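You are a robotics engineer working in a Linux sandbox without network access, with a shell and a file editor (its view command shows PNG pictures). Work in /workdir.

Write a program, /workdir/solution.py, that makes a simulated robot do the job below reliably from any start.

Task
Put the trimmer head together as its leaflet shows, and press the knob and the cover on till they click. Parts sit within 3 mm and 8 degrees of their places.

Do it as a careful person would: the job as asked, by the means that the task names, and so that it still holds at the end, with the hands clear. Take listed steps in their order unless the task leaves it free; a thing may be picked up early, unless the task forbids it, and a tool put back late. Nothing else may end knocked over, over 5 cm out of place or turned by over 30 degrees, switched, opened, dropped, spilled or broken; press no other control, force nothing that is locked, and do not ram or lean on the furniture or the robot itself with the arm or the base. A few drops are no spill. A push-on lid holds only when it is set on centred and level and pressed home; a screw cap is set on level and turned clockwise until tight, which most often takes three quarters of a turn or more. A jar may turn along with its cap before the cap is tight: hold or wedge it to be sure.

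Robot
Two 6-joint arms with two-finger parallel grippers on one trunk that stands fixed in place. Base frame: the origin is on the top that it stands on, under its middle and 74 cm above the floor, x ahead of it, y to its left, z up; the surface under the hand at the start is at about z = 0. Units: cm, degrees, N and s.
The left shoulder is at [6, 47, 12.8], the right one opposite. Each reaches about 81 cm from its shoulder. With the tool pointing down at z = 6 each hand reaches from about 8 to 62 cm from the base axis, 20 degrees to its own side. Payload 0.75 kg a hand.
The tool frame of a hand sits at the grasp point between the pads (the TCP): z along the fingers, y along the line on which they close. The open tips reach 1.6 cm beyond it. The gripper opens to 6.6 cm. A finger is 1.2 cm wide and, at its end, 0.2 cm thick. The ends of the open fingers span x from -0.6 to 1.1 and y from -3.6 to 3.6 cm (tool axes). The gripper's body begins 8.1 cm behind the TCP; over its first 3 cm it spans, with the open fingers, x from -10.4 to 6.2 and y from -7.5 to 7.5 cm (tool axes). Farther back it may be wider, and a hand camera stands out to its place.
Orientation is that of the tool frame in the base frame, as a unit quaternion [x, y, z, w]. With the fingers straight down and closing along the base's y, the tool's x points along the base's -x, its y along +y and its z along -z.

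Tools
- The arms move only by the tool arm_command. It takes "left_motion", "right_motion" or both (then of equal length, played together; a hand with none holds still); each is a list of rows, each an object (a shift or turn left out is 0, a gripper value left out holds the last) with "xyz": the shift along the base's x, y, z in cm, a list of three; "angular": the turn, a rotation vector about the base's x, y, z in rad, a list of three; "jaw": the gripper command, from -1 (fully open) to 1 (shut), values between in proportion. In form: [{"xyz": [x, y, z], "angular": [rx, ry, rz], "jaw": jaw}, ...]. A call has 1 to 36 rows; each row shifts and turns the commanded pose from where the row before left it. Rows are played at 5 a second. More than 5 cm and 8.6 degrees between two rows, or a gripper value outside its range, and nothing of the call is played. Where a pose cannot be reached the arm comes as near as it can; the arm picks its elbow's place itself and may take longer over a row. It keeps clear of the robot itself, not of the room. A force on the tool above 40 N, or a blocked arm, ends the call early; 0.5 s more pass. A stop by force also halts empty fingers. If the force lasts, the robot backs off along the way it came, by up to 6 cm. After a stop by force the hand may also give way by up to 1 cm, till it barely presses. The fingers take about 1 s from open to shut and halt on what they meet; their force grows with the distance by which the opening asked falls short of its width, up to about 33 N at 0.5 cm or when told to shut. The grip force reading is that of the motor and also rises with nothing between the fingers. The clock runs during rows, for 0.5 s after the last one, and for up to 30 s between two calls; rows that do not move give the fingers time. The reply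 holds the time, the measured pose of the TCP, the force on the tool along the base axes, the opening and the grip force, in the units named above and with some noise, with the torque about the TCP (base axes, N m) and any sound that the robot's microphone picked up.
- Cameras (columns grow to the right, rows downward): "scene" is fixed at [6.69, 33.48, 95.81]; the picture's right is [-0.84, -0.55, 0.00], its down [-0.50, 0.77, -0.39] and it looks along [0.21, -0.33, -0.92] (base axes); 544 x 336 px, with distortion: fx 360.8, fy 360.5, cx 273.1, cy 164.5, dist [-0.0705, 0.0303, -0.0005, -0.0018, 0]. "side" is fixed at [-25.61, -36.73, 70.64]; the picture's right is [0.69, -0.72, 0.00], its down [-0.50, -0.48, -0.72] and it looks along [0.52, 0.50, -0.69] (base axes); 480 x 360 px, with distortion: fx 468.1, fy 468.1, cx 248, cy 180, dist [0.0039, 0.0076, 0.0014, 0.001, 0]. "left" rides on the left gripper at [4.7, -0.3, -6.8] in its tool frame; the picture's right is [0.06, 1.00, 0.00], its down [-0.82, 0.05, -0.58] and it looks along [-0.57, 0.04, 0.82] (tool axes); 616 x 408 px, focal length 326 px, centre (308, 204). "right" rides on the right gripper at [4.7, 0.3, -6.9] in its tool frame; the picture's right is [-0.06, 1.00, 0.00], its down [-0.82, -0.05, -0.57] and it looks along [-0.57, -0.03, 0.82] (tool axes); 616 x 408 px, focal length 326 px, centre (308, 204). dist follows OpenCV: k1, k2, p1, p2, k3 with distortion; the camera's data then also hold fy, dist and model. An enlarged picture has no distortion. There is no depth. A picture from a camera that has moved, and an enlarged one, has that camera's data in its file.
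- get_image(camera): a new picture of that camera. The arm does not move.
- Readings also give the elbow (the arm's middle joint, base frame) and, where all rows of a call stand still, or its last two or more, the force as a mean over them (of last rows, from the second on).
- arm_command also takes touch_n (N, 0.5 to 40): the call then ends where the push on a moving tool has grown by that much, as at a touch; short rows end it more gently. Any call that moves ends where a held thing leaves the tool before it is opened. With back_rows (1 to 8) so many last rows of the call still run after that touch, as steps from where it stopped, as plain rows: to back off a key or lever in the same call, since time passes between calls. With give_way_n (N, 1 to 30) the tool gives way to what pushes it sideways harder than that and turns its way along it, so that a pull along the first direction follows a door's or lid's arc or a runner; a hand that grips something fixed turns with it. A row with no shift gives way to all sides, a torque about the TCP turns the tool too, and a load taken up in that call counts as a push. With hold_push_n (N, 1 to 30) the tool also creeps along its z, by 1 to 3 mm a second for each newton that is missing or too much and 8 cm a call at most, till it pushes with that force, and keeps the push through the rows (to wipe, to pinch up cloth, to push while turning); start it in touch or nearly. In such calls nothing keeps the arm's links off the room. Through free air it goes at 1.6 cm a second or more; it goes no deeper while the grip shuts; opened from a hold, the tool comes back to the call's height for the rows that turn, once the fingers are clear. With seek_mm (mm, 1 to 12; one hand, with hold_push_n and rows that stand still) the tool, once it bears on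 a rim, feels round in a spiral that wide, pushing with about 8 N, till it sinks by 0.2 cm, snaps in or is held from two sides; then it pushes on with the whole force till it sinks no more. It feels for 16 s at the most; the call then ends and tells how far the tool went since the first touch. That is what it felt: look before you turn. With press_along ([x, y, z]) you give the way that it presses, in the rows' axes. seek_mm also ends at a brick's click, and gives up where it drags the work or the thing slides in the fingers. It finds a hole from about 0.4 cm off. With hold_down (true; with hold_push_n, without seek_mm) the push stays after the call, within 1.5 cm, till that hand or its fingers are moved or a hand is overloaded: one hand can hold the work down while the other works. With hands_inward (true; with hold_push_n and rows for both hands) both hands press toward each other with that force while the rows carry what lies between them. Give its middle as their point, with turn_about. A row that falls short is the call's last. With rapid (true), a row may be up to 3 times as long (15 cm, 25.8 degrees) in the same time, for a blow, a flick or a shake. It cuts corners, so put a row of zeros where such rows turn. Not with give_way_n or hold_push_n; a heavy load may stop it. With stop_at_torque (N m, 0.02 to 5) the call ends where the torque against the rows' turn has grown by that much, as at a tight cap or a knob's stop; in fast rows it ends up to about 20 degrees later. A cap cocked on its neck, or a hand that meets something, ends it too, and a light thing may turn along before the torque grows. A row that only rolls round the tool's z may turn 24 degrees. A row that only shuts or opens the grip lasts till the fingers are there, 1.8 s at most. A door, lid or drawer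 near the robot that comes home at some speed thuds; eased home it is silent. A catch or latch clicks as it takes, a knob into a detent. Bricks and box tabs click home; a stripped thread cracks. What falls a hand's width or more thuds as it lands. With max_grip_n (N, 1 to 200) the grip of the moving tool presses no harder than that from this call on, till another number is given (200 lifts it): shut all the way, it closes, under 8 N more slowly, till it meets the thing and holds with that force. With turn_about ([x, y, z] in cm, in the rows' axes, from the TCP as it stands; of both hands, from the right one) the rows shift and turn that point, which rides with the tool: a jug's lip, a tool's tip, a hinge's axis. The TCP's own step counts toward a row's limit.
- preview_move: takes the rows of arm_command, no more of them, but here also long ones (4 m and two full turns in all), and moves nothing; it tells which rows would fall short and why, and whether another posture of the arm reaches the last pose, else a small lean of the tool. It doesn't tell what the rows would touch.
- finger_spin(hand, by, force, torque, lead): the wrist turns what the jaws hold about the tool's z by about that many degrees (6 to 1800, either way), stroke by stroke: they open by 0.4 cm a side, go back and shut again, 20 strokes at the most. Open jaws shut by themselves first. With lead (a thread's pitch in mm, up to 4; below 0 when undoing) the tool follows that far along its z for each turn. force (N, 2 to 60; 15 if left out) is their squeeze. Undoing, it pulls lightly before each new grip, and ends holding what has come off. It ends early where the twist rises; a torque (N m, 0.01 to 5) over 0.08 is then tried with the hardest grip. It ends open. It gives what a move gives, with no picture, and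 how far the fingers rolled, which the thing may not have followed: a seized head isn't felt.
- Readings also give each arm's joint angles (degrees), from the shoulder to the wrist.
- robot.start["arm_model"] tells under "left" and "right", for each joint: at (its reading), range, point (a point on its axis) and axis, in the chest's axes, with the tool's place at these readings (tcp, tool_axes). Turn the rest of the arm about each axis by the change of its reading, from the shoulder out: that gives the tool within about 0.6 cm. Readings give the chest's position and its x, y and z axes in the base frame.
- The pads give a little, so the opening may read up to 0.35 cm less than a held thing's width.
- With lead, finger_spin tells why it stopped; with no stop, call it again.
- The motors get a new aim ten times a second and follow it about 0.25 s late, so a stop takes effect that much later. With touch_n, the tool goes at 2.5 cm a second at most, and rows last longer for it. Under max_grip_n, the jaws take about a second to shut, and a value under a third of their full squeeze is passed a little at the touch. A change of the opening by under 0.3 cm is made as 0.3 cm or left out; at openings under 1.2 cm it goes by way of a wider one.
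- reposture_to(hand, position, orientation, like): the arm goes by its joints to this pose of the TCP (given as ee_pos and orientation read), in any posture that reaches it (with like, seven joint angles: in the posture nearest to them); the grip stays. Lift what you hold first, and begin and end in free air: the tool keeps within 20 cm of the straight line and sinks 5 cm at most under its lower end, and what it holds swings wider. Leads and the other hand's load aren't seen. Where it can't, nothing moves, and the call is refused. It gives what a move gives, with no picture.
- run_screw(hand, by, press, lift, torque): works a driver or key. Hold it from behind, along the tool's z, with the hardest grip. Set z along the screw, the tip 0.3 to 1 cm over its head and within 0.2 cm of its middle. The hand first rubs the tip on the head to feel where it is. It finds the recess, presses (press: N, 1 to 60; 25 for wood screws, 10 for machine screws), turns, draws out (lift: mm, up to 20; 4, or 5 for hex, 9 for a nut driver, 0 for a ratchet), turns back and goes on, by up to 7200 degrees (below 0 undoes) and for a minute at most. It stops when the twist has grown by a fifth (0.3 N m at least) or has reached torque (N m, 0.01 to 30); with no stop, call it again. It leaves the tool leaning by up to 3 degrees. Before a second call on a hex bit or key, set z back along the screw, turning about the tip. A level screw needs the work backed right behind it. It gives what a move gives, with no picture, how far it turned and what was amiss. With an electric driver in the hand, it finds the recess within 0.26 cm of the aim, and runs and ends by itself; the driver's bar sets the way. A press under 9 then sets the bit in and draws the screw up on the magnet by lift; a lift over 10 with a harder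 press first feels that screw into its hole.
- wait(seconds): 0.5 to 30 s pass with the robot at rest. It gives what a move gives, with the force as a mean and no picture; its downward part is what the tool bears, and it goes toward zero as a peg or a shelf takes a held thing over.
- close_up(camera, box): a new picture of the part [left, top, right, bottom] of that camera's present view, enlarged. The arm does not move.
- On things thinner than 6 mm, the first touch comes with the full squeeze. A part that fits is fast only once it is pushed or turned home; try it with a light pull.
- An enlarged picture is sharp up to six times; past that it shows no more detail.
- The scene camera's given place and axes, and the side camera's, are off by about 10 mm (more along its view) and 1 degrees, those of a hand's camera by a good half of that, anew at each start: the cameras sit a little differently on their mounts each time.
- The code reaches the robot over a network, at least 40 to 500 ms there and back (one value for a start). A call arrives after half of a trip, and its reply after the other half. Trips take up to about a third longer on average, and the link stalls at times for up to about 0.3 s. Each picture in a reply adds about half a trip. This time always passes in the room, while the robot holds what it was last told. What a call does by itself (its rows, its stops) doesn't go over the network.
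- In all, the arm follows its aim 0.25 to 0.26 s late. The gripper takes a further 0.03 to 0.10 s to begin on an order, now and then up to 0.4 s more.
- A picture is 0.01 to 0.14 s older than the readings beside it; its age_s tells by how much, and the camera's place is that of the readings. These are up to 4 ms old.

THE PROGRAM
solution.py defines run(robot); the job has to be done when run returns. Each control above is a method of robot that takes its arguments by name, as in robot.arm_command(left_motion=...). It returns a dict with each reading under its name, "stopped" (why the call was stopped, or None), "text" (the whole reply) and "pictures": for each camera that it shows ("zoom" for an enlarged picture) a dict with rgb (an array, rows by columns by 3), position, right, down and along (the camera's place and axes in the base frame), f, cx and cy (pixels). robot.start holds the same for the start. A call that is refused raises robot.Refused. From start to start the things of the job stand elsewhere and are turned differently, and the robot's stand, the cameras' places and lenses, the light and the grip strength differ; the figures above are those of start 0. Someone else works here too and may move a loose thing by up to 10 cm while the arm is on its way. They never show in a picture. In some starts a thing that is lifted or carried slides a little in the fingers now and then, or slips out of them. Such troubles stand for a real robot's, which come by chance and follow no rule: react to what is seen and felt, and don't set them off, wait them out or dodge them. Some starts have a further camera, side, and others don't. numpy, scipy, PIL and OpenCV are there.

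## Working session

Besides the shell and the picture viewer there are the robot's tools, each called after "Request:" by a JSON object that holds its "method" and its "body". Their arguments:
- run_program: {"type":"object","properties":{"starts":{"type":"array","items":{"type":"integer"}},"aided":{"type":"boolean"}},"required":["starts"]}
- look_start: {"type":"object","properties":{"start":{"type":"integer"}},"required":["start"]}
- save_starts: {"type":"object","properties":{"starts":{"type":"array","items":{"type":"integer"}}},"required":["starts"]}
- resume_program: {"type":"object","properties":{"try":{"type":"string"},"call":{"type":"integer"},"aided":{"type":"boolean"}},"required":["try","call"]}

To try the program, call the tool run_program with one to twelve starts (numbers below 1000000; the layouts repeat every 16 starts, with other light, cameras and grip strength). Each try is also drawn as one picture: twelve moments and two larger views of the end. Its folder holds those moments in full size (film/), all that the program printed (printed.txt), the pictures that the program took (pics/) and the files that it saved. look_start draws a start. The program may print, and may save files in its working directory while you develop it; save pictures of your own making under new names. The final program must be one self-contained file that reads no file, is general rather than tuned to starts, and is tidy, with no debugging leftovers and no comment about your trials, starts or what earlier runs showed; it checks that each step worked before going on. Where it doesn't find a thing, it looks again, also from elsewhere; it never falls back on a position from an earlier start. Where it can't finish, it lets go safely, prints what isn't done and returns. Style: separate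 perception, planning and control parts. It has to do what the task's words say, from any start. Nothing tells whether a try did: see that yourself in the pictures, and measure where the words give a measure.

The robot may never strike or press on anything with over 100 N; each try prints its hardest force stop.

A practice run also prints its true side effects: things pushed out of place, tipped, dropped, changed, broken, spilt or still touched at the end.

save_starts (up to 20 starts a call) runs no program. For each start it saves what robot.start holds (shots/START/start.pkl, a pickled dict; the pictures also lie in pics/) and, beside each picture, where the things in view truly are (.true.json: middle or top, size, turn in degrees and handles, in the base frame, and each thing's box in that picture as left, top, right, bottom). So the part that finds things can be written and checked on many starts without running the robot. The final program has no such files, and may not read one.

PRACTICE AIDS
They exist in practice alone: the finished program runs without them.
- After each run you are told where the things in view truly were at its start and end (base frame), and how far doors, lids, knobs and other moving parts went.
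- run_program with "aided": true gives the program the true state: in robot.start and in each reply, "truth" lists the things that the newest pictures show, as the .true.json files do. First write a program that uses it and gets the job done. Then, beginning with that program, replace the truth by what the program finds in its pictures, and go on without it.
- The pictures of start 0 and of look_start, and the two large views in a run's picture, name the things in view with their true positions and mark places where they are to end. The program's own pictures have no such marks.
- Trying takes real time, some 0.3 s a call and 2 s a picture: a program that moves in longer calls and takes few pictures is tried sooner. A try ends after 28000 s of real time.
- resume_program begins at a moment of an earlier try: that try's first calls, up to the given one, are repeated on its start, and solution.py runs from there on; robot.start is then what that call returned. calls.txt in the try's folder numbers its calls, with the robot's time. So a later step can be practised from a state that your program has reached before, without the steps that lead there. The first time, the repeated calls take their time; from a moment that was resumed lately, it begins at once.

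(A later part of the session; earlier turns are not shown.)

```bash
cd /workdir; cat src/g_sight.py src/h_bench.py
```

```text
# How far a part may be from a guess, along and about the base's axes (the tool's, if it is held)
RESTING = (2, 2, 0.04, 0.002, 0.002, 0.2)
TRACKED = (2, 2, 0.04, 0.002, 0.002, 0.03)
PROPPED = (2, 2, 0.6, 0.15, 0.15, 0.2)
UNKNOWN = (3, 3, 3, 0.1, 0.1, 0.1)
HELD = (0.4, 0.04, 0.4, 0.03, 0.2, 0.05)
SEATED = (0.15, 0.15, 0.15, 0.05, 0.05, 0.2)

# The share of a part's edges that must show where it is expected, and where it is newly found; the least number of points
SURE, CERTAIN, ENOUGH = 0.58, 0.67, 70


class Sight:
    """What a hand's camera shows while the arm rests."""

    def __init__(self, arm):
        self.robot, self.side, self.calibration = arm.robot, arm.side, arm.calibration
        self.wide = Picture(self.robot.get_image(camera=self.side)["pictures"][self.side])
        self.first = self.angles = arm.chain.agree(arm.angles, self.wide.told @ inv(self.calibration.given_mount))
        self.fingers = finger_shape(arm.opening)

    def heed(self, picture):
        """Takes on the posture in which a picture was taken, since the arm creeps while it rests."""
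        creep = gap(*(one.told @ inv(self.calibration.given_mount) for one in (self.wide, picture)))
        self.angles = self.first + np.linalg.lstsq(self.calibration.chain.jacobian(self.first), creep, rcond=1e-3)[0]

    @property
    def tool(self):
        return self.calibration.tool(self.angles)

    @property
    def eye(self):
        return self.tool @ self.calibration.mount

    def screens(self, others=()):
        """The faces that may hide things: the fingers, and other parts given as (kind, pose)."""
        faces = [apply(inv(self.calibration.mount), self.fingers.faces)]
        return np.vstack(faces + [apply(inv(self.eye) @ place, kind.shape.faces) for kind, place in others])

    def shows(self, points):
        seen = apply(inv(self.eye), points)
        return self.wide.inside(self.wide.project(seen), 4) & (seen[:, 2] > 1) & ~hidden(seen, self.screens())

    def close_up(self, point, radius):
        """An enlarged picture of a ball, or the wide one if that shows it as well."""
        centre = apply(inv(self.eye), point)
        half = radius * self.wide.focal[0] * norm(centre) / max(centre[2], 1) ** 2
        share = max(2 * half / self.wide.size[1], 1 / 6)
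        if share > 0.85:
            return self.wide
        size = self.wide.size * share
        corner = np.clip(self.wide.project(centre) - size / 2, 0, self.wide.size - size)
        box = [int(round(value)) for value in (*corner, *(corner + size))]
        return Picture(self.robot.close_up(camera=self.side, box=box)["pictures"]["zoom"])

    def fit_fingers(self):
        told = inv(self.calibration.given_mount)
        shifts = itertools.product((-0.8, 0, 0.8), (-0.5, 0, 0.5), (-0.9, -0.3, 0.3, 0.9))
        found = search(self.wide, self.fingers, [told @ pose(shift) for shift in shifts], 14)
        stiffness = np.diag([1.0] * 3 + [2500] * 3)
        return max((fit_edges(self.wide, self.fingers, place, told, stiffness) for _, place, _ in found[:6]),
                   key=lambda fit: fit.share)

    def find(self, kind, guesses, doubt, spread, others=(), shape=None, picture=None, any_turn=False):
        """Looks for a part within `doubt` cm of guessed poses, and gives the best fit with its pose in the base frame."""
        shape, middle = shape or kind.shape, apply(guesses[0], kind.middle)
        picture = picture or self.close_up(middle, np.hypot(kind.radius, kind.height / 2) + doubt)
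        self.heed(picture)
        eye, screens = self.eye, self.screens(others)
        axes = (self.tool if spread is HELD else np.eye(4))[:3, :3].T @ eye[:3, :3]

        def fitted(place, prior):
            turn = np.kron(np.eye(2), axes @ prior[:3, :3])
            stiffness = turn.T @ np.diag(np.power(spread, -2.0)) @ turn
            stiffness[5, 5] += 0 if kind.period else 1e6
            return fit_edges(picture, shape, place, prior, stiffness, screens)

        guesses = [inv(eye) @ guess for guess in guesses]
        reach = doubt * picture.focal[0] / norm(middle - eye[:3, 3]) + 4
        fits = [fitted(place, guess) for _, place, guess in search(picture, shape, guesses, reach, screens)[:3]]
        fit = max(fits, key=lambda fit: fit.share, default=Fit(guesses[0], 0.0, 0, np.eye(6)))
        if any_turn and kind.period and kind.radius > 3 and fit.share > 0.3:
            spin = (small_spin if spread is HELD else any_spin)(partial(turned_match, picture, shape, fit.place, screens))
            place = fit.place @ upright(0, 0, 0, spin * DEG)
            fit = fitted(place, place)
        fit.found, fit.picture, fit.kind = eye @ fit.place, picture, kind
        return fit

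    def identify(self, point, kinds, others, shapes, thorough, floor=0.0):
        """The fit of the part that stands about a point, or None; if thorough, it may also be propped or toppled."""
        def fits(guesses, spread, heights=(0,), among=kinds):
            found = [self.find(kind, [raised(guess, floor + z) for z in heights for guess in guesses(kind, point)],
                               1.5, spread, others, shapes.get(kind), picture, True)
                     for kind in among if guesses(kind, point)]
            return [fit for fit in found if fit.count >= ENOUGH and -0.3 < fit.kind.lowest(fit.found) - floor < 1.8]

        def best(options):
            return max(options, key=lambda fit: fit.evidence, default=None)

        picture = self.close_up(point, max(kind.radius for kind in kinds) + 2.0)
        fit = best(fit for fit in fits(Kind.standing, RESTING) if fit.share > CERTAIN)
        if fit is None or fit.share < 0.72:
            odd = fits(Kind.standing, PROPPED, (0.4, 1.2), [kind for kind in kinds if thorough or kind.radius > 2])
            odd += fits(Kind.toppled, RESTING) if thorough else []
            other = best(fit for fit in odd if fit.share > CERTAIN + 0.02)
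            if fit is None or other and other.evidence > 1.3 * fit.evidence:
                return other
        return fit

    def agree(self, kind, place, found):
        """Whether two poses of a part are one, as far as this sight can tell."""
        off, ray = apply(found, kind.middle) - apply(place, kind.middle), unit(place[:3, 3] - self.eye[:3, 3])
        askew = min(tilt_of(inv(place) @ found @ alike) for alike in kind.alike)
        return norm(np.cross(off, ray)) < 0.25 and norm(off) < 0.7 and askew < 7 * DEG

    def chart(self):
        return Chart(self.wide, self.eye, self.screens())


class Chart:
    """The colours of a picture, set against that of the bench's wood."""

    CELL = 0.25
    CELLS = np.moveaxis(np.indices((320, 456)), 0, -1) * CELL + (-8, -57)
    PATCHES = {"black": (1.9, 4.5, 6.5, 0.45), "white": (2.4, 3.5, 5.0, 0.45), "blue": (1.3, 4.5, 7.0, 0.4),
               "orange": (1.5, 2.0, 4.0, 0.45), "metal": (1.2, 0.9, 2.2, 0.15)}

    def __init__(self, picture, eye, screens=()):
        self.picture, self.eye = picture, eye
        red, light, blue = cv2.split(np.log(cv2.GaussianBlur(picture.rgb.astype(np.float32), (0, 0), 0.6) + 8))
        red, cool = red - light, blue - red
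        wood = (cool < -0.4) & (light > 4.2)
        if wood.any():
            red, light, cool = (layer - np.median(layer[wood]) for layer in (red, light, cool))
        grey = np.clip((cool - 0.12) / 0.3, 0, 1)
        usual = cv2.medianBlur(np.uint8(np.clip(light * 50 + 128, 0, 255)), 61) / 50 - 2.56
        glint = np.clip(2 * np.abs(light - usual) - 0.3, 0, 0.5)
        masks = {"black": grey * (light < -0.55) * (cool < 0.85), "white": grey * (light > 0.05) * (cool < 0.85),
                 "blue": cool > 0.85, "orange": red > 0.25, "metal": np.maximum(grey, glint), "light": light}
        covered = np.zeros(light.shape, np.uint8)
        for face in screens:
            cv2.fillConvexPoly(covered, np.int32(picture.project(face).clip(-5000, 5000)), 1)
        covered = cv2.dilate(covered, np.ones((9, 9), np.uint8)) > 0
        self.masks = {colour: np.where(covered, np.nan, mask).astype(np.float32) for colour, mask in masks.items()}

    def sample(self, colour, points):
        """A mask's values at points of the room; NaN where the picture doesn't show them."""
        seen = apply(inv(self.eye), points)
        pixels = self.picture.project(seen)
        shown = self.picture.inside(pixels) & (seen[..., 2] > 0.6 * np.linalg.norm(seen, axis=-1))
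        return np.where(shown, self.picture.colours(pixels, self.masks[colour])[..., 0], np.nan)

    def plan(self, colour, height):
        points = np.dstack([self.CELLS, np.full(self.CELLS.shape[:2], height)])
        return points, np.nan_to_num(self.sample(colour, points)).astype(np.float32)

    def patches(self, colour):
        """The middles of patches that have a part's colour and about its size, the clearest first."""
        height, radius, limit, least = self.PATCHES[colour]
        points, plan = self.plan(colour, height)
        plan = cv2.morphologyEx(plan, cv2.MORPH_TOPHAT, np.ones((2 * int(limit / self.CELL) + 1,) * 2, np.uint8))
        disc = cv2.getStructuringElement(cv2.MORPH_ELLIPSE, (2 * int(radius / self.CELL) + 1,) * 2)
        ring = np.pad(np.zeros_like(disc), 10, constant_values=1)
        plan = cv2.filter2D(plan, -1, np.pad(disc, 10) / disc.sum() - ring / ring.sum())
        plan, found = cv2.GaussianBlur(plan, (0, 0), 1.5), []
        while plan.max() > least:
            found.append(points[np.unravel_index(plan.argmax(), plan.shape)])
            plan[np.linalg.norm(points - found[-1], axis=2) < 2 * radius + 0.5] = 0
        return found

    def bumps(self):
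        """The points of the top that are not plain wood."""
        points, plan = self.plan("light", 0.5)
        usual = cv2.medianBlur(np.uint8(np.clip(plan * 40 + 128, 0, 255)), 51) / 40 - 3.2
        contrast = cv2.GaussianBlur(np.abs(cv2.GaussianBlur(plan, (0, 0), 1.5) - usual), (0, 0), 3)
        return points[::4, ::4][contrast[::4, ::4] > 0.12][:, :2]


def find_leaflet(charts, rough=None):
    """The pose of the leaflet's foot, with x to its back: where a white sheet stands out best. None if none does."""
    half, top = LEAFLET_HALF_WIDTH, LEAFLET_HEIGHT
    across, up = np.linspace(1 - half, half - 1, 14), np.linspace(1, top - 1, 9)

    def whites(chart, places, out):
        flat = [(y, z) for y in across for z in (-out, top + out)] + [(y, z) for y in (-half - out, half + out) for z in up]
        x, y, z = np.transpose([(LEAFLET_SLOPE * z if z > 0 else z, y, max(z, 0)) for y, z in flat])
        cos, sin = np.cos(places[:, 2:]), np.sin(places[:, 2:])
        points = np.dstack([places[:, :1] + cos * x - sin * y, places[:, 1:2] + sin * x + cos * y, z + 0 * cos])
        return chart.sample("white", points)

    def contrasts(places, depths):
        steps = [whites(chart, places, -depth) - whites(chart, places, depth) for chart in charts for depth in depths]
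        return np.nan_to_num(steps).mean(axis=(0, 2)) * len(charts)

    def refined(place):
        for step, depths in ((1.0, (1, 3)), (0.3, (0.4, 1, 2.5))):
            places = place + step * np.array(list(itertools.product(range(-4, 5), repeat=3))) * (1, 1, 2 * DEG)
            values = contrasts(places, depths)
            place = places[values.argmax()]
        return values.max(), place

    if rough is None:
        starts = np.array(list(itertools.product(range(30, 72, 3), range(-45, 46, 3), np.arange(-48, 49, 8) * DEG)))
        starts = starts[np.argsort(-contrasts(starts, (1.5, 3, 5)))[:8]]
    else:
        starts = [np.r_[rough[:2, 3], yaw_of(rough)]]
    value, (x, y, yaw) = max(map(refined, starts), key=lambda result: result[0])
    return upright(x, y, 0, yaw) if value > 0.2 else None


# ----------------------------------------------------------------------------
# Planning
# ----------------------------------------------------------------------------

class Part:
    """A part that lies loose at `rest`, sits in the housing at `seat`, or, with neither, is held or yet to be found."""

    def __init__(self, kind, housing=None):
        self.kind, self.housing = kind, housing
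        self.rest = self.seat = self.last = None
        self.searches, self.tried, self.balked = 0, [], []

    def lies(self, place):
        """Notes where it rests, and takes it to stand flat on the top if it nearly does."""
        flat = tilt_of(place) < 1.6 * DEG and abs(place[2, 3]) < 0.2
        self.rest, self.seat = upright(*place[:2, 3], 0, yaw_of(place)) if flat else place, None
        self.last, self.searches = apply(place, self.kind.middle), 0

    @property
    def place(self):
        if self.seat is None:
            return self.rest
        return None if self.housing.rest is None else self.housing.rest @ self.seat


class Bench:
    """What is known of the things on the bench."""

    POST = np.array([(0, 6, 0, 10), (0, 3.5, 0, 80)], float)
    ARM_BASE = np.array([(0, 10.9, 0, 8), (0, 8.8, 0, 18)], float)

    def __init__(self, shoulders):
        self.housing = Part(HOUSING)
        self.parts = [self.housing] + [Part(kind, self.housing) for kind, _ in STEPS]
        self.fixtures = [(np.eye(4), self.POST)] + [(upright(*at[:2]), self.ARM_BASE) for at in shoulders]
        self.leaflet, self.bumps = None, np.zeros((0, 2))

    @property
    def seated(self):
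        return [part for part in self.parts if part.seat is not None]

    @property
    def missing(self):
        return [part for part in self.parts if part.seat is None and part.rest is None]

    def loose(self, kind):
        return [part for part in self.parts if part.kind is kind and part.rest is not None]

    def astray(self, part):
        """Whether a loose part lies in or on the housing."""
        return norm((part.last - self.housing.last)[:2]) < HOUSING.radius + part.kind.radius - 0.5

    def steps_left(self):
        return [(kind, seat) for kind, seat in STEPS
                if not any(part.kind is kind and norm(part.seat[:2, 3] - seat[:2, 3]) < 2 for part in self.seated)]

    def shape_of(self, part):
        """A part's shape, the housing's together with all that sits in it."""
        if part is not self.housing:
            return part.kind.shape
        shape = Shape()
        for kind, place in [(HOUSING, np.eye(4))] + [(other.kind, other.seat) for other in self.seated]:
            shape.add(kind.shape, place)
        return shape

    def others(self, part):
        """The parts in known places, less this one and what sits in it."""
        return [other for other in self.parts if other.place is not None and other is not part
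                and not (part is self.housing and other.seat is not None)]

    def around(self, point, part=None):
        """The kinds and poses of the other parts near a point."""
        return [(other.kind, other.place) for other in self.others(part) if norm(other.place[:3, 3] - point) < 16]

    def vacant(self, point, eye):
        """Whether an eye sees a point of the top rather than something that is known."""
        line = point + np.outer(np.arange(0, 45, 1.5), unit(eye[:3, 3] - point))
        return self.gaps(line)[1:].min() > 0.5

    def gaps(self, points, skip=None):
        """How far each point is from the top, the leaflet and each other thing: a row for each thing."""
        rows = [points[:, 2]]
        if self.leaflet is not None:
            x, y, z = apply(inv(self.leaflet), points).T
            rows.append(np.max([(LEAFLET_SLOPE * z - x) / np.hypot(1, LEAFLET_SLOPE), np.abs(y) - LEAFLET_HALF_WIDTH,
                                z - LEAFLET_HEIGHT, x - 20], axis=0) - 0.7)
        for place, bulk in self.fixtures + [(part.place, part.kind.bulk) for part in self.others(skip)]:
            x, y, z = apply(inv(place), points).T[:, :, None]
            inner, outer, foot, top = bulk.T
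            across = np.maximum(np.where(inner > 0, inner - np.hypot(x, y), -np.inf), np.hypot(x, y) - outer)
            along = np.maximum(foot - z, z - top)
            outside = np.hypot(np.maximum(across, 0), np.maximum(along, 0))
            rows.append((outside + np.minimum(np.maximum(across, along), 0)).min(1))
        return np.array(rows)


def hand_down(yaw, lean=(0, 0)):
    """The tool's axes with the fingers down, turned by yaw, and then leant about the base's x and y."""
    return rot([*lean, 0]) @ rot(UP * yaw) @ np.diag([-1.0, 1, -1])


def ranked(options):
    """Options of the form (cost, ...), the cheapest first and without the impossible ones."""
    return sorted((option for option in options if np.isfinite(option[0])), key=lambda option: option[0])


class Planner:
    """Chooses arms, grasps, viewpoints and ways that the arms can reach and that keep clear of things."""

    RELAY, OVER_ALL = 7.0, 7.0

    def __init__(self, bench, arms):
        self.bench, self.arms = bench, arms

    def gaps(self, tool, hull, skip):
        """How far the hand is from each thing; its body keeps farther off, since things may pass between its points."""
        return (self.bench.gaps(apply(tool, hull), skip) - 0.9 * (hull[:, 2] < -5.95)).min(1)

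    def cost(self, arm, tool, hull, skip=None, rise=0.0, room=0.1, margin=1.0):
        """How awkward a pose is, from which the tool must be able to rise by `rise`."""
        angles = arm.angles_for(tool, margin) if lean_of(tool) < 62 * DEG else None
        above = arm.angles_for(raised(tool, rise), margin) if rise and angles is not None else angles
        if above is None:
            return np.inf
        gaps = self.gaps(tool, hull, skip)
        if gaps.min() < room:
            return np.inf
        stretch = max(0.0, 45 * DEG - above[2]) / (12 * DEG)
        return ((lean_of(tool) / 0.22) ** 2 + (angles[5] / 1.8) ** 2 + stretch ** 2
                + 1.5 * (np.maximum(room + 1.8 - gaps[1:], 0) ** 2).sum())

    def outlooks(self, arm, point, distance, slant=25 * DEG, room=2.5, sways=(0,)):
        """Poses in which the hand's camera sees a point from a distance, `slant` off the tool's axis."""
        out = point[:2] - arm.chain.shoulder[:2]
        bearing = np.arctan2(out[1], out[0])
        ray = np.array([-np.sin(slant), 0, np.cos(slant)])
        hull, options = hand_hull(WIDEST), []
        for yaw, reach, sway in itertools.product(np.arange(-150, 151, 30), (-20, 0, 15, 30, 45), sways):
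            turn = hand_down(bearing + yaw * DEG, polar(reach * DEG, bearing - np.pi / 2) + polar(sway * DEG, bearing))
            tool = pose(point - turn @ (arm.calibration.mount[:3, 3] + distance * ray), turn)
            oblique = np.arccos(-(turn @ ray)[2])
            if apply(tool, hull)[:, 2].min() > self.OVER_ALL:
                options.append((self.cost(arm, tool, hull, room=room) + (oblique / 0.4) ** 2, tool))
        return ranked(options)

    def outlook(self, point, distances, arms=None, **how):
        """The best arm and pose for a look at a point, from the first distance that allows one."""
        for distance in distances:
            for _, arm, tool in ranked((cost, arm, tool) for arm in arms or self.arms
                                       for cost, tool in self.outlooks(arm, point, distance, **how)[:1]):
                return arm, tool
        return None, None

    def picks(self, part):
        """Each arm's best poses for each grasp of a loose part; those like one that has failed cost more."""
        def balks(tool):
            return sum(abs(tool[:3, 1] @ other[:3, 1]) > 0.85 and norm(gap(tool, other)[:3]) < 2.5 for other in part.balked)

        options, rise, skip = [], part.kind.height / 2 + 2, None if part is self.bench.housing else part
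        for arm, grasp in itertools.product(self.arms, part.kind.grasps):
            hull, extra = hand_hull(grasp.opening), grasp.cost + 1.5 * part.tried.count((arm, grasp))
            tools = [part.rest @ alike @ inv(grasp.hold) for alike in part.kind.alike]
            options += ranked((self.cost(arm, tool, hull, skip, rise) + extra + 5 * balks(tool), arm, grasp, tool)
                              for tool in tools)[:2]
        return ranked(options)

    def seating(self, arm, part, hold, width, seat, held=False):
        """The cost of fitting a part that is held like this, and its best pose in the housing's frame.

        A hold that is only planned must leave a margin for how it will turn out.
        """
        kind, hull, options = part.kind, hand_hull(width), []
        lean, room, margin = (45 * DEG, -0.25, 0.0) if held else (kind.lean + DEG, 0.05, 1.0)
        for alike in kind.alike:
            tools = [self.bench.housing.rest @ seat @ alike @ upright(0, 0, 0, turn) @ inv(hold)
                     for turn in {min(kind.turns), max(kind.turns)}]
            if lean_of(tools[0]) < lean:
                cost = max(self.cost(arm, tool, hull, part, kind.entry + 2.5, room, margin) for tool in tools)
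                options.append((cost, seat @ alike))
        return (ranked(options) or [(np.inf, None)])[0]

    def fitters(self, part, seat):
        """The arms that can fit a part, with what that costs each of them."""
        level = [grasp for grasp in part.kind.grasps if lean_of(grasp.hold) < part.kind.lean + DEG and grasp.fits]
        costs = {arm: min(self.seating(arm, part, grasp.hold, grasp.width, seat)[0] for grasp in level) for arm in self.arms}
        return {arm: cost for arm, cost in costs.items() if np.isfinite(cost)}

    def stagings(self, part, fitters):
        """Free places on the bench from which one of the fitters goes on with ease, the best first."""
        x, y = (axis.ravel() for axis in np.meshgrid(np.arange(12, 50, 1.5), np.arange(-36, 36.1, 1.5)))
        spots = lifted(np.column_stack([x, y]), 1.0)
        free = self.bench.gaps(spots, part)[1:].min(0)
        if len(self.bench.bumps):
            free = np.minimum(free, np.linalg.norm(spots[:, None, :2] - self.bench.bumps, axis=2).min(1) + 1)
        free -= part.kind.radius
        extent = 5.0 if part.kind is HOUSING else 0.0
        strain = np.min([self.strain(arm, spots, extent) + cost for arm, cost in fitters.items()], axis=0)
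        costs = strain + np.maximum(4.5 - free, 0) ** 2 + np.linalg.norm(spots - self.bench.housing.last, axis=1) / 15
        return [(cost, spot[:2]) for cost, spot in ranked(zip(np.where(free > 1.5, costs, np.inf), spots))]

    @staticmethod
    def strain(arm, spots, extent):
        out = spots[:, :2] - arm.chain.shoulder[:2]
        reach = np.linalg.norm(out, axis=1)
        swing = np.abs(np.arctan2(out[:, 1], out[:, 0])) + extent / reach
        beyond = np.max([reach + extent - 51, 28 - reach + extent, (swing - 66 * DEG) * reach, 0 * reach], axis=0)
        return np.where(beyond < 6, (beyond / 3) ** 2, np.inf)

    def staging(self, arm, part, hold, opening, fitters, keep_off=0.0):
        """Where a held part can be stood upright for one of these arms to take it on; None if nowhere."""
        hull, options = hand_hull(opening), []
        stands = [spin @ alike for spin in spins(12) for alike in part.kind.alike if alike[0, 0] > 0.999]
        steep = min(lean_of(stand @ inv(hold)) for stand in stands) - 35 * DEG
        reached = [option for option in self.stagings(part, fitters)
                   if norm(option[1] - arm.chain.shoulder[:2]) < 58 + 20 * np.sin(steep + 35 * DEG)
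                   and norm(option[1] - self.bench.housing.last[:2]) >= keep_off]
        for cost, spot in reached[:60:2]:
            for stand in stands:
                place = upright(*spot) @ stand
                if steep > 0:
                    place = self.tipped(part.kind, place, place @ inv(hold), min(steep, 18 * DEG))
                options.append((cost + self.cost(arm, place @ inv(hold), hull, part, 2.5), place))
        return (ranked(options) or [(np.inf, None)])[0][1]

    def refuge(self, arm):
        """Where to put a load down again: where it was taken from, if that is still fit for it."""
        load, housing = arm.load, self.bench.housing
        hull, home = hand_hull(load.width + 1.4), upright(*load.origin[:2, 3])
        keep_off = load.part.kind.radius + HOUSING.radius + (10.5 if housing.rest is None else 1)
        if norm(home[:2, 3] - housing.last[:2]) > keep_off:
            places = [home @ spin @ inv(home) @ load.origin for spin in spins(12)]
            for _, place in ranked((self.cost(arm, place @ inv(load.hold), hull, rise=2), place) for place in places):
                return place
        return self.staging(arm, load.part, load.hold, load.width + 1.4, {arm: 0}, keep_off)

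    @staticmethod
    def tipped(kind, place, tool, angle):
        """A part's pose on the edge of its foot, tipped so that the tool leans less."""
        tipped = pose(place[:3, 3], rot(unit(np.cross(tool[:3, 2], -UP)) * angle) @ place[:3, :3])
        return raised(tipped, -apply(tipped, kind.hull)[:, 2].min())

    def routes(self, part, seat, fitters):
        """The picks of a part from which it can go on, to its seat or else by way of a staging place."""
        options, most = [], min(fitters.values()) + self.RELAY
        for cost, arm, grasp, tool in self.picks(part):
            onward = self.seating(arm, part, grasp.hold, grasp.width, seat)[0] if seat is not None and grasp.fits else np.inf
            options.append((cost + min(onward, most), arm, grasp, tool, onward < most))
        for _, arm, grasp, tool, direct in ranked(options):
            if direct or self.staging(arm, part, grasp.hold, grasp.opening, fitters) is not None:
                yield arm, grasp, tool, direct

    def way(self, arm, goal, hull, skip=None):
        """The joint angles at the corners of the lowest way to a pose that keeps its distance from all things."""
        def gaps(angles):
            return self.gaps(arm.calibration.tool(angles), hull, skip)

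        def above(angles, height):
            tool = arm.calibration.tool(angles)
            rise = height - apply(tool, hull)[:, 2].min()
            inward = unit((arm.chain.shoulder - tool[:3, 3]) * (1, 1, 0))
            higher = (arm.angles_for(pose(UP * rise + inward * back) @ tool, 0.5) for back in range(20) if rise > 0.3)
            return next((other for other in higher if other is not None), angles)

        start, end = arm.angles, arm.solve(goal)
        nearest = np.minimum(gaps(start), gaps(end))
        need, options = np.r_[min(nearest[0], self.OVER_ALL), np.minimum(nearest[1:], 2.0)] - 0.2, []
        for height in (0, 3.5, 5, 6.5, 8.5, 11, 15, 20, 28):
            corners = [start, above(start, height), above(end, height), end]
            path = [angles for a, b in zip(corners, corners[1:]) for angles in arm.between(a, b, 1.8)]
            options.append((max((need - gaps(angles)).max() for angles in path), corners))
            if options[-1][0] <= 0:
                break
        corners = ranked(options)[0][1]
        return [b for a, b in zip(corners, corners[1:]) if b is not a]
```

```bash
cd /workdir; cat src/i_arm.py src/j_scout.py
```

```text
# ----------------------------------------------------------------------------
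# Control
# ----------------------------------------------------------------------------

class Setback(Exception):
    """Something went otherwise than planned; the job looks again and goes on."""


class Blocked(Setback):
    """An arm met something, or couldn't go where it was sent."""


class Stuck(Exception):
    """The job can't go on."""


class Load:
    """A part in the fingers, with its pose in the tool's frame and the place that it was taken from."""

    def __init__(self, part, hold, width):
        self.part, self.hold, self.width, self.origin = part, hold, width, part.rest


class Arm:
    """Moves one arm so that its tool truly gets where it should, in spite of the joints' friction."""

    GRAIN = np.radians([0.2, 0.25, 0.25, 0, 0, 0])
    STIFFNESS = np.array([4300, 26500, 22700, 1040, 3700, 1040])
    LOW, HIGH = np.radians([-75, -41, 22, -82, 18, -164]), np.radians([75, 69, 168, 82, 124, 164])
    MARGIN = np.radians([1.5, 2, 8, 2, 2, 4])
    FLICK = np.radians([0, 0, 0, 0, 0, 1.5])

    def __init__(self, robot, side):
        self.robot, self.side, self.chain = robot, side, Chain(robot.start, side)
        self.take(robot.start)
        self.clicks, self.refused, self.load, self.drift = 0, [], None, 0.0
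        self.aim = self.angles + self.sag(self.angles)
        tool = self.chain.at(self.aim)
        plumb = self.chain.solve(pose(tool[:3, 3], hand_down(yaw_of(tool[:3, :3] @ hand_down(0)))))
        if lean_of(tool) < 3 * DEG and plumb is not None:
            self.aim = plumb
        told = Picture(robot.start["pictures"][side]).told
        self.calibration = Calibration(self.chain, inv(self.chain.at(self.angles)) @ told)

    def take(self, reply):
        self.reply, self.angles = reply, self.chain.read(reply, self.side)
        self.opening = reply[self.side + "_gripper_width"]

    @property
    def tool(self):
        return self.calibration.tool(self.angles)

    def hull(self, opening=None):
        """Points all over the hand and what it holds, in the tool's frame."""
        hand = hand_hull(max(self.opening, opening or 0))
        return hand if self.load is None else np.vstack([hand, apply(self.load.hold, self.load.part.kind.hull)])

    @staticmethod
    def lever(angles):
        """How far the wrist is from the shoulder, seen from above."""
        return 30.6 * np.sin(angles[1] + 0.195) + 30 * np.sin(angles[1] + angles[2])

    def sag(self, angles):
        """How far the aim must lie above the joints to bear the arm's weight."""
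        return np.radians([0, 0.3 - 0.031 * self.lever(angles), -0.55, 0, 0, 0])

    def lag(self, angles):
        """How far the aim must lead the joints to overcome their friction."""
        return np.radians([0.25, max(0.013 * self.lever(angles), 0.3), 0.32, 0, 0, 0])

    def angles_for(self, tool, margin=1.0):
        """The joint angles for a pose, if it lies within the arm's range by a margin."""
        angles, spare = self.calibration.angles(tool), margin * self.MARGIN
        if angles is None or (angles < self.LOW + spare).any() or (angles > self.HIGH - spare).any():
            return None
        return None if any(np.abs(angles - other).max() < 8 * DEG for other in self.refused) else angles

    def between(self, a, b, pace, easing=False):
        """Joint angles from a to b, with the wrist going steadily round the shoulder."""
        chain, zeros = self.chain, self.calibration.zeros
        x, y, z = np.transpose([apply(chain.at(angles + zeros), chain.wrist) - chain.shoulder for angles in (a, b)])
        first, last = np.column_stack([np.hypot(x, y), np.arctan2(y, x), z])
        length = max(norm((last - first) * (1, first[0], 1)), norm(gap(chain.at(a), chain.at(b))[:3]))
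        count = int((1.3 if easing else 1) * max(length / pace, np.abs(b - a).max() / 0.13)) + 1
        shares, path = np.arange(1, count + 1) / count, []
        for share in np.sin(shares * np.pi / 2) if easing else shares:
            blend, (radius, bearing, height) = a + share * (b - a), first + share * (last - first)
            turn = chain.at(blend + zeros)[:3, :3]
            angles = chain.solve(pose(chain.shoulder + np.r_[polar(radius, bearing), height] - turn @ chain.wrist, turn))
            path.append(blend if angles is None else blend + wrap(angles - zeros - blend))
        return path

    def play(self, aims, opening=None, **options):
        """Sends joint aims as rows."""
        rows = []
        for aim in aims:
            step = gap(self.chain.at(self.aim), self.chain.at(aim))
            pieces = int(max(norm(step[:3]) / 4.9, norm(step[3:]) / 0.145)) + 1
            rows += [{"xyz": (step[:3] / pieces).tolist(), "angular": (step[3:] / pieces).tolist()}] * pieces
            self.aim = aim
        if opening is not None:
            rows[0] = dict(rows[0], jaw=float(np.clip(1 - 2 * opening / WIDEST, -1, 1)))
        for first in range(0, len(rows), 36):
            self.take(self.robot.arm_command(**{self.side + "_motion": rows[first:first + 36]}, **options))
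            self.clicks += bool(re.search("heard:.*(snap|click)", self.reply["text"]))
            if self.load and self.opening < self.load.width - 0.4:
                self.lose()
            if self.reply["stopped"] or "out of reach" in self.reply["text"]:
                self.aim = self.angles + self.sag(self.angles)
                raise Blocked(f"the {self.side} arm stopped: {self.reply['stopped'] or 'out of reach'}")

    def lose(self):
        """Notes that the load has left the fingers."""
        load, self.load = self.load, None
        load.part.last, load.part.searches = apply(self.tool, TIP), 1
        self.aim = self.angles + self.sag(self.angles)
        raise Setback(f"the {load.part.kind.name} slipped out of the fingers")

    def follow(self, path, opening=None, free=True):
        """Takes the joints along a path, each led by as much as its friction holds it back.

        Rows are steps, so the robot's aim is known only by reckoning; in free air, what the joints miss corrects it.
        """
        steps = np.diff([self.angles, *path], axis=0)
        ways = np.sign(steps) * (np.abs(steps).sum(0) > self.GRAIN)
        aims = [angles + self.sag(angles) + self.lag(angles) * way for angles, way in zip(path, ways)]
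        self.play(aims + [aims[-1] + self.FLICK, aims[-1]], opening)
        if free:
            telling = np.r_[np.abs(ways[-1, :3]), 1, 1, 1]
            self.correct(0.35 * telling * np.clip(path[-1] - self.angles, -2.5 * DEG, 2.5 * DEG))

    def correct(self, amount):
        self.aim, self.drift = self.aim - amount, self.drift + amount

    def travel(self, corners, pace=3.5, opening=None, free=True):
        legs = zip([self.angles] + corners, corners)
        self.follow([angles for a, b in legs for angles in self.between(a, b, pace, easing=True)], opening, free)

    def solve(self, target):
        angles = self.calibration.angles(target)
        if angles is None:
            raise Setback(f"a pose is beyond the {self.side} arm")
        return angles

    def go(self, target, pace, opening=None, free=True):
        self.travel([self.solve(target)], pace, opening, free)

    def rise(self, height, pace=0.8):
        """Goes straight up, or as nearly so as the arm's length allows."""
        inward = unit((self.chain.shoulder - self.tool[:3, 3]) * (1, 1, 0))
        targets = [pose(height * (UP + inward * back)) @ self.tool for back in np.arange(0, 1.5, 0.1)]
        target = next((target for target in targets if self.angles_for(target, 0) is not None), targets[0])
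        self.travel([np.clip(self.solve(target), self.LOW, self.HIGH)], pace)

    def trimmed(self, target, point):
        """Angles for a pose, with the wrist making up for steps too small for the large joints."""
        goal = self.solve(target)
        stuck = np.where(np.abs(goal - self.angles) > self.GRAIN, 0, self.angles - goal)
        jacobian = self.chain.jacobian(goal, point)[[0, 1, 5]]
        return goal + stuck - np.r_[0, 0, 0, np.linalg.lstsq(jacobian[:, 3:], jacobian @ stuck, rcond=None)[0]]

    def miss(self, target, point=TIP):
        return apply(target, point) - apply(self.tool, point)

    def settle(self, target, point=TIP, within=0.1, tries=8):
        """Corrects till a point of the tool is where the pose has it, but doesn't push on against something."""
        misses, drift = [], self.drift
        for _ in range(tries):
            miss = self.miss(target, point)
            if norm(miss[:2]) < within and abs(miss[2]) < 0.25:
                break
            misses.append(norm(miss))
            if len(misses) > 2 and min(misses) > max(0.35, 0.85 * misses[0]):
                self.correct(drift - self.drift)
                self.refused.append(self.angles)
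                raise Blocked(f"something holds the {self.side} hand up")
            self.follow([self.trimmed(target, point)])

    def press(self, target, point, force):
        """Pushes straight down at a point of the tool, by aiming each joint beyond the pose as its spring needs."""
        angles = self.solve(target)
        torques = -force * self.chain.jacobian(angles, point)[2]
        aim = angles + self.sag(angles) + torques / self.STIFFNESS + self.lag(angles) * np.clip(torques / 50, -1, 1)
        self.play([self.aim + share * (aim - self.aim) for share in (0.34, 0.67, 1, 1)])

    def jaws(self, opening, force=200):
        self.play([self.aim] * 6, opening, max_grip_n=force)


class Scout:
    """Takes the cameras to where they can find the parts, and keeps the bench's record up to date."""

    GRID = [(x, y * side, 1.0) for x, y in [(28, 0), (30, 22), (42, 0), (14, 12), (44, 24), (16, 32), (30, 42), (4, 24), (54, 12),
                                            (48, 44)] for side in (1, -1)]
    DISTANCES = [(32, 26, 20, 40), (27, 33, 21, 40), (22, 28, 36)]

    def __init__(self, robot):
        self.robot = robot
        self.arms = [Arm(robot, side) for side in ("left", "right")]
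        self.bench = Bench([arm.chain.shoulder for arm in self.arms])
        self.planner = Planner(self.bench, self.arms)
        self.survey = Survey([arm.calibration for arm in self.arms])
        self.fixed = [camera for camera in ("scene", "side") if camera in robot.start["pictures"]]
        self.charts, self.calibrated = [], False

    def park(self, arm):
        goal = pose(np.r_[arm.chain.shoulder[:2] + (22, 0), 28], hand_down(0))
        if norm(gap(arm.tool, goal)[:3]) > 5:
            arm.travel(self.planner.way(arm, goal, arm.hull()))

    def move(self, arm, goal, opening=None, skip=None, pace=3.5):
        for other in self.arms:
            if other is not arm:
                self.park(other)
        corners = self.planner.way(arm, goal, arm.hull(opening), skip)
        try:
            arm.travel(corners, pace, opening)
        except Blocked:
            arm.refused.append(corners[-1])
            raise

    def look_at(self, point, distances, arms=None, **how):
        """A sight of a point from the best place that an arm reaches, or None."""
        arm, tool = self.planner.outlook(point, distances, arms, **how)
        if arm is None:
            return None
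        self.move(arm, tool, WIDEST)
        return Sight(arm)

    def overview(self):
        """Looks at the bench with the fixed cameras, the arms out of their way."""
        for arm in self.arms:
            self.park(arm)
        pictures = [Picture(self.robot.get_image(camera=camera)["pictures"][camera]) for camera in self.fixed]
        self.charts = [Chart(picture, picture.told) for picture in pictures]
        self.bench.bumps = self.charts[0].bumps()

    def patches(self, chart, colour):
        return [point for point in chart.patches(colour) if self.bench.vacant(point, chart.eye)]

    def leads(self, parts):
        """Points to look at for missing parts: where they last were, where their colours show, then everywhere."""
        yield from [part.last * (1, 1, 0) + UP for part in parts if part.last is not None]
        if all(part.place is not None for part in parts):
            return
        self.overview()
        for rank in range(6):
            for chart, colour in itertools.product(self.charts, dict.fromkeys(part.kind.colour for part in parts)):
                if any(part.rest is None and part.kind.colour == colour for part in parts):
                    yield from self.patches(chart, colour)[rank:rank + 1]
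        yield from np.array(self.GRID)

    def sweep(self, parts, distances, arms=None):
        """Sights of one lead after another, till these parts are found."""
        sights = []
        for point in self.leads(parts):
            if all(part.place is not None for part in parts):
                return
            ring = point + lifted(polar(5.0, np.arange(8) * np.pi / 4), 0)
            if not any(sight.shows(ring).all() and norm(point - sight.eye[:3, 3]) < 42 for sight in sights):
                sight = self.look_at(point, distances, arms, slant=15 * DEG)
                if sight:
                    sights.append(sight)
                    yield sight

    def prepare(self):
        """Finds the leaflet and the housing, and learns from the housing how the arms' readings err."""
        for arm in self.arms:
            self.survey.add(arm.calibration, None, Sight(arm).fit_fingers())
        self.overview()
        self.bench.leaflet = find_leaflet(self.charts)
        first = self.spot_housing()
        arms = sorted(self.arms, key=lambda arm: arm.side != first.side)
        stays = [self.calibrate(arm, 5) for arm in arms]
        for arm in arms:
            if self.survey.merge(*stays[-2:]):
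                break
            stays.append(self.calibrate(arm, 2))
        self.bench.housing.lies(stays[-1].level)
        self.measure_leaflet()
        self.calibrated = True

    def spot_housing(self, arms=None):
        """Finds the housing with a camera whose pose is known but roughly, and gives the sight that showed it."""
        housing = self.bench.housing
        housing.rest = None
        for distances in self.DISTANCES:
            for sight in self.sweep([housing], distances, arms):
                for point in self.patches(sight.chart(), HOUSING.colour)[:3]:
                    fit = self.fit_housing(sight, upright(*point[:2]), 3.0)
                    if fit:
                        housing.lies(Stay(fit.found).level)
                        return sight
        raise Stuck("the housing is nowhere to be seen")

    @staticmethod
    def fit_housing(sight, guess, doubt):
        guesses = [raised(guess, z) for z in ((-1.5, -0.5, 0.5, 1.5) if doubt > 2 else (0,))]
        fit = sight.find(HOUSING, guesses, doubt, UNKNOWN, any_turn=doubt > 2)
        return fit if fit.share > 0.62 and fit.count > 100 else None

    def calibrate(self, arm, count):
        """Looks at the housing with the wrist in postures as different as may be, and gives its latest stay."""
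        housing, used, stay, views = self.bench.housing, [], None, []
        for _ in range(count + 7):
            views = views or [(cost, tool, arm.angles_for(tool)) for distance in (19, 25, 32, 40) for cost, tool
                              in self.planner.outlooks(arm, housing.last, distance, 18 * DEG, 4, (-15, 0, 15))]
            if not views:
                break
            _, tool, angles = max(views, key=lambda view: -view[0] / 12 + min(
                [norm((view[2] - other) * (1, 1, 1, 2, 2, 0.7)) for other in used], default=0))
            used.append(angles)
            self.move(arm, tool, WIDEST)
            sight = Sight(arm)
            fit = self.fit_housing(sight, stay.place, 1.5) if stay else self.fit_housing(sight, housing.rest, 4.5)
            if fit is None:
                self.spot_housing([arm])
                stay, views, count = None, [], count + bool(stay)
                continue
            stay = stay or Stay(fit.found)
            fit.place = min((fit.place @ alike for alike in HOUSING.alike),
                            key=lambda place: norm(gap(sight.eye @ place, stay.place)[3:]))
            self.survey.add(arm.calibration, sight.angles, fit, stay)
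            housing.lies(stay.level)
            count -= 1
            if count == 0:
                return stay
        raise Setback(f"the {arm.side} hand's camera doesn't get to see the housing")

    def measure_leaflet(self):
        """Looks at the corners of the leaflet's foot from near by."""
        rough = self.bench.leaflet
        points = np.array([(44, 15, 0), (44, -15, 0)]) if rough is None else apply(
            rough, [(0, side * (LEAFLET_HALF_WIDTH - 4), 0) for side in (-1, 1)])
        sights = [self.look_at(point, (32, 38), slant=15 * DEG, room=4) for point in points]
        charts = [sight.chart() for sight in sights if sight]
        found = find_leaflet(charts, rough) if charts else None
        self.bench.leaflet = rough if found is None else found

    def scan(self, sight):
        """Notes the missing parts that a sight shows on the bench."""
        bench, chart = self.bench, sight.chart()
        for colour in dict.fromkeys(part.kind.colour for part in bench.missing):
            kinds = list(dict.fromkeys(part.kind for part in bench.parts if part.kind.colour == colour))
            ring = lifted(polar(kinds[0].radius, np.arange(12) * np.pi / 6), 0)
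            for point in self.patches(chart, colour)[:8]:
                wanted = [part for part in bench.missing if part.kind in kinds]
                if not wanted or norm(point - sight.eye[:3, 3]) > 48 or sight.shows(point + ring).mean() < 0.8:
                    continue
                fit = sight.identify(point, kinds, bench.around(point), {HOUSING: bench.shape_of(bench.housing)},
                                     any(part.searches > 1 for part in wanted))
                for part in wanted:
                    if fit and fit.kind is part.kind and bench.vacant(apply(fit.found, part.kind.middle), sight.eye):
                        part.lies(fit.found)

    def rummage(self, part):
        """Looks for a missing part in and on the housing."""
        bench, housing, kind = self.bench, self.bench.housing, part.kind
        sight = self.look_at(housing.last, (21, 25, 30))
        if sight is None or not self.measure(sight, housing, 1.2, any_turn=True):
            return
        others, fits = bench.around(housing.last, part), []
        seats = [seat for other, seat in bench.steps_left() if other is kind]
        for seat in seats:
            guesses = [housing.rest @ raised(seat, z) @ spin for z in (0, kind.entry / 2, kind.entry)
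                       for spin in kind.standing((0, 0))]
            fits.append(sight.find(kind, guesses, 1.2, PROPPED, others, any_turn=True))
        for point in apply(housing.rest, lifted(polar(2.9, np.arange(8) * np.pi / 4), 1.4)) if kind.radius < 2 else ():
            fits.append(sight.identify(point, [kind], others, {}, True, floor=0.4))
        fits = [fit for fit in fits if fit and fit.share > CERTAIN and fit.count >= ENOUGH
                and all(norm(fit.found[:3, 3] - place[:3, 3]) > 0.7 or other is not kind for other, place in others)]
        if fits:
            part.lies(max(fits, key=lambda fit: fit.evidence).found)
            for seat in seats:
                if not kind.clicks and sight.agree(kind, housing.rest @ seat, part.rest):
                    part.rest, part.seat = None, seat

    def seek(self):
        """Looks for the missing parts that it hasn't yet given up on; tells whether there were any."""
        bench = self.bench
        parts = [part for part in bench.missing if part.searches < len(self.DISTANCES)]
        distances = self.DISTANCES[min((part.searches for part in parts), default=0)]
        for part in parts:
            part.searches += 1
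            if part.searches > 1 and part.last is not None and bench.housing.rest is not None:
                self.rummage(part)
        for sight in self.sweep(parts, distances):
            self.scan(sight)
        return bool(parts)

    def sits(self, arm, part):
        """Tells whether a part shows in its seat, or gives None if no view shows the seat."""
        housing, verdict = self.bench.housing, None
        for distances in ((21, 25, 30), (17, 28, 34)):
            sight = self.look_at((housing.last + part.last) / 2, distances, [arm])
            if sight and self.measure(sight, housing, 1.2, any_turn=True):
                fit = sight.find(part.kind, [part.place], 0.1, SEATED, self.bench.around(housing.last, part))
                if fit.share > SURE and sight.agree(part.kind, part.place, fit.found):
                    return True
                verdict = False if fit.count >= ENOUGH else verdict
        return verdict

    def measure(self, sight, part, doubt, load=None, any_turn=False):
        """Measures a resting part anew; tells whether it is still there, or gives None if it is hidden."""
        others = self.bench.around(part.last, part) + ([(load.part.kind, sight.tool @ load.hold)] if load else [])
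        spread = TRACKED if part.rest[2, 3] == 0 else PROPPED
        shifts = lifted(polar(0.5, np.arange(6) * np.pi / 3), 0) if part.kind is HOUSING else []
        turns = np.arange(-60, 61, 6) * DEG if any_turn and part.kind is EYELET else []
        guesses = [part.rest] + [pose(shift) @ part.rest for shift in shifts] + [part.rest @ upright(0, 0, 0, turn) for turn in turns]
        fit = sight.find(part.kind, guesses, doubt, spread, others, self.bench.shape_of(part), any_turn=any_turn)
        if fit.count < ENOUGH * (2 if part.kind is HOUSING else 1):
            return None
        if fit.share > SURE:
            part.lies(fit.found)
        return fit.share > SURE

    def measure_hold(self, sight, load):
        """Measures how a part lies in the fingers, in which it may have slid; tells whether it is still there."""
        kind, known = load.part.kind, sight.tool @ load.hold
        others = self.bench.around(known[:3, 3])
        swung = [known @ pose(turn=rot(load.hold[1, :3] * lean * DEG)) for lean in (0, -12, 12)] + [raised(known, -1.1)]
        slid_fit = sight.find(kind, swung, 0.7, HELD, others, any_turn=True)
        fit = sight.find(kind, [known], 0.05, HELD, others, picture=slid_fit.picture, any_turn=True)
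        fit = slid_fit if slid_fit.share > fit.share + 0.04 else fit
        if fit.share < SURE - 0.1:
            return False
        load.hold = inv(sight.tool) @ fit.found
        return True
```

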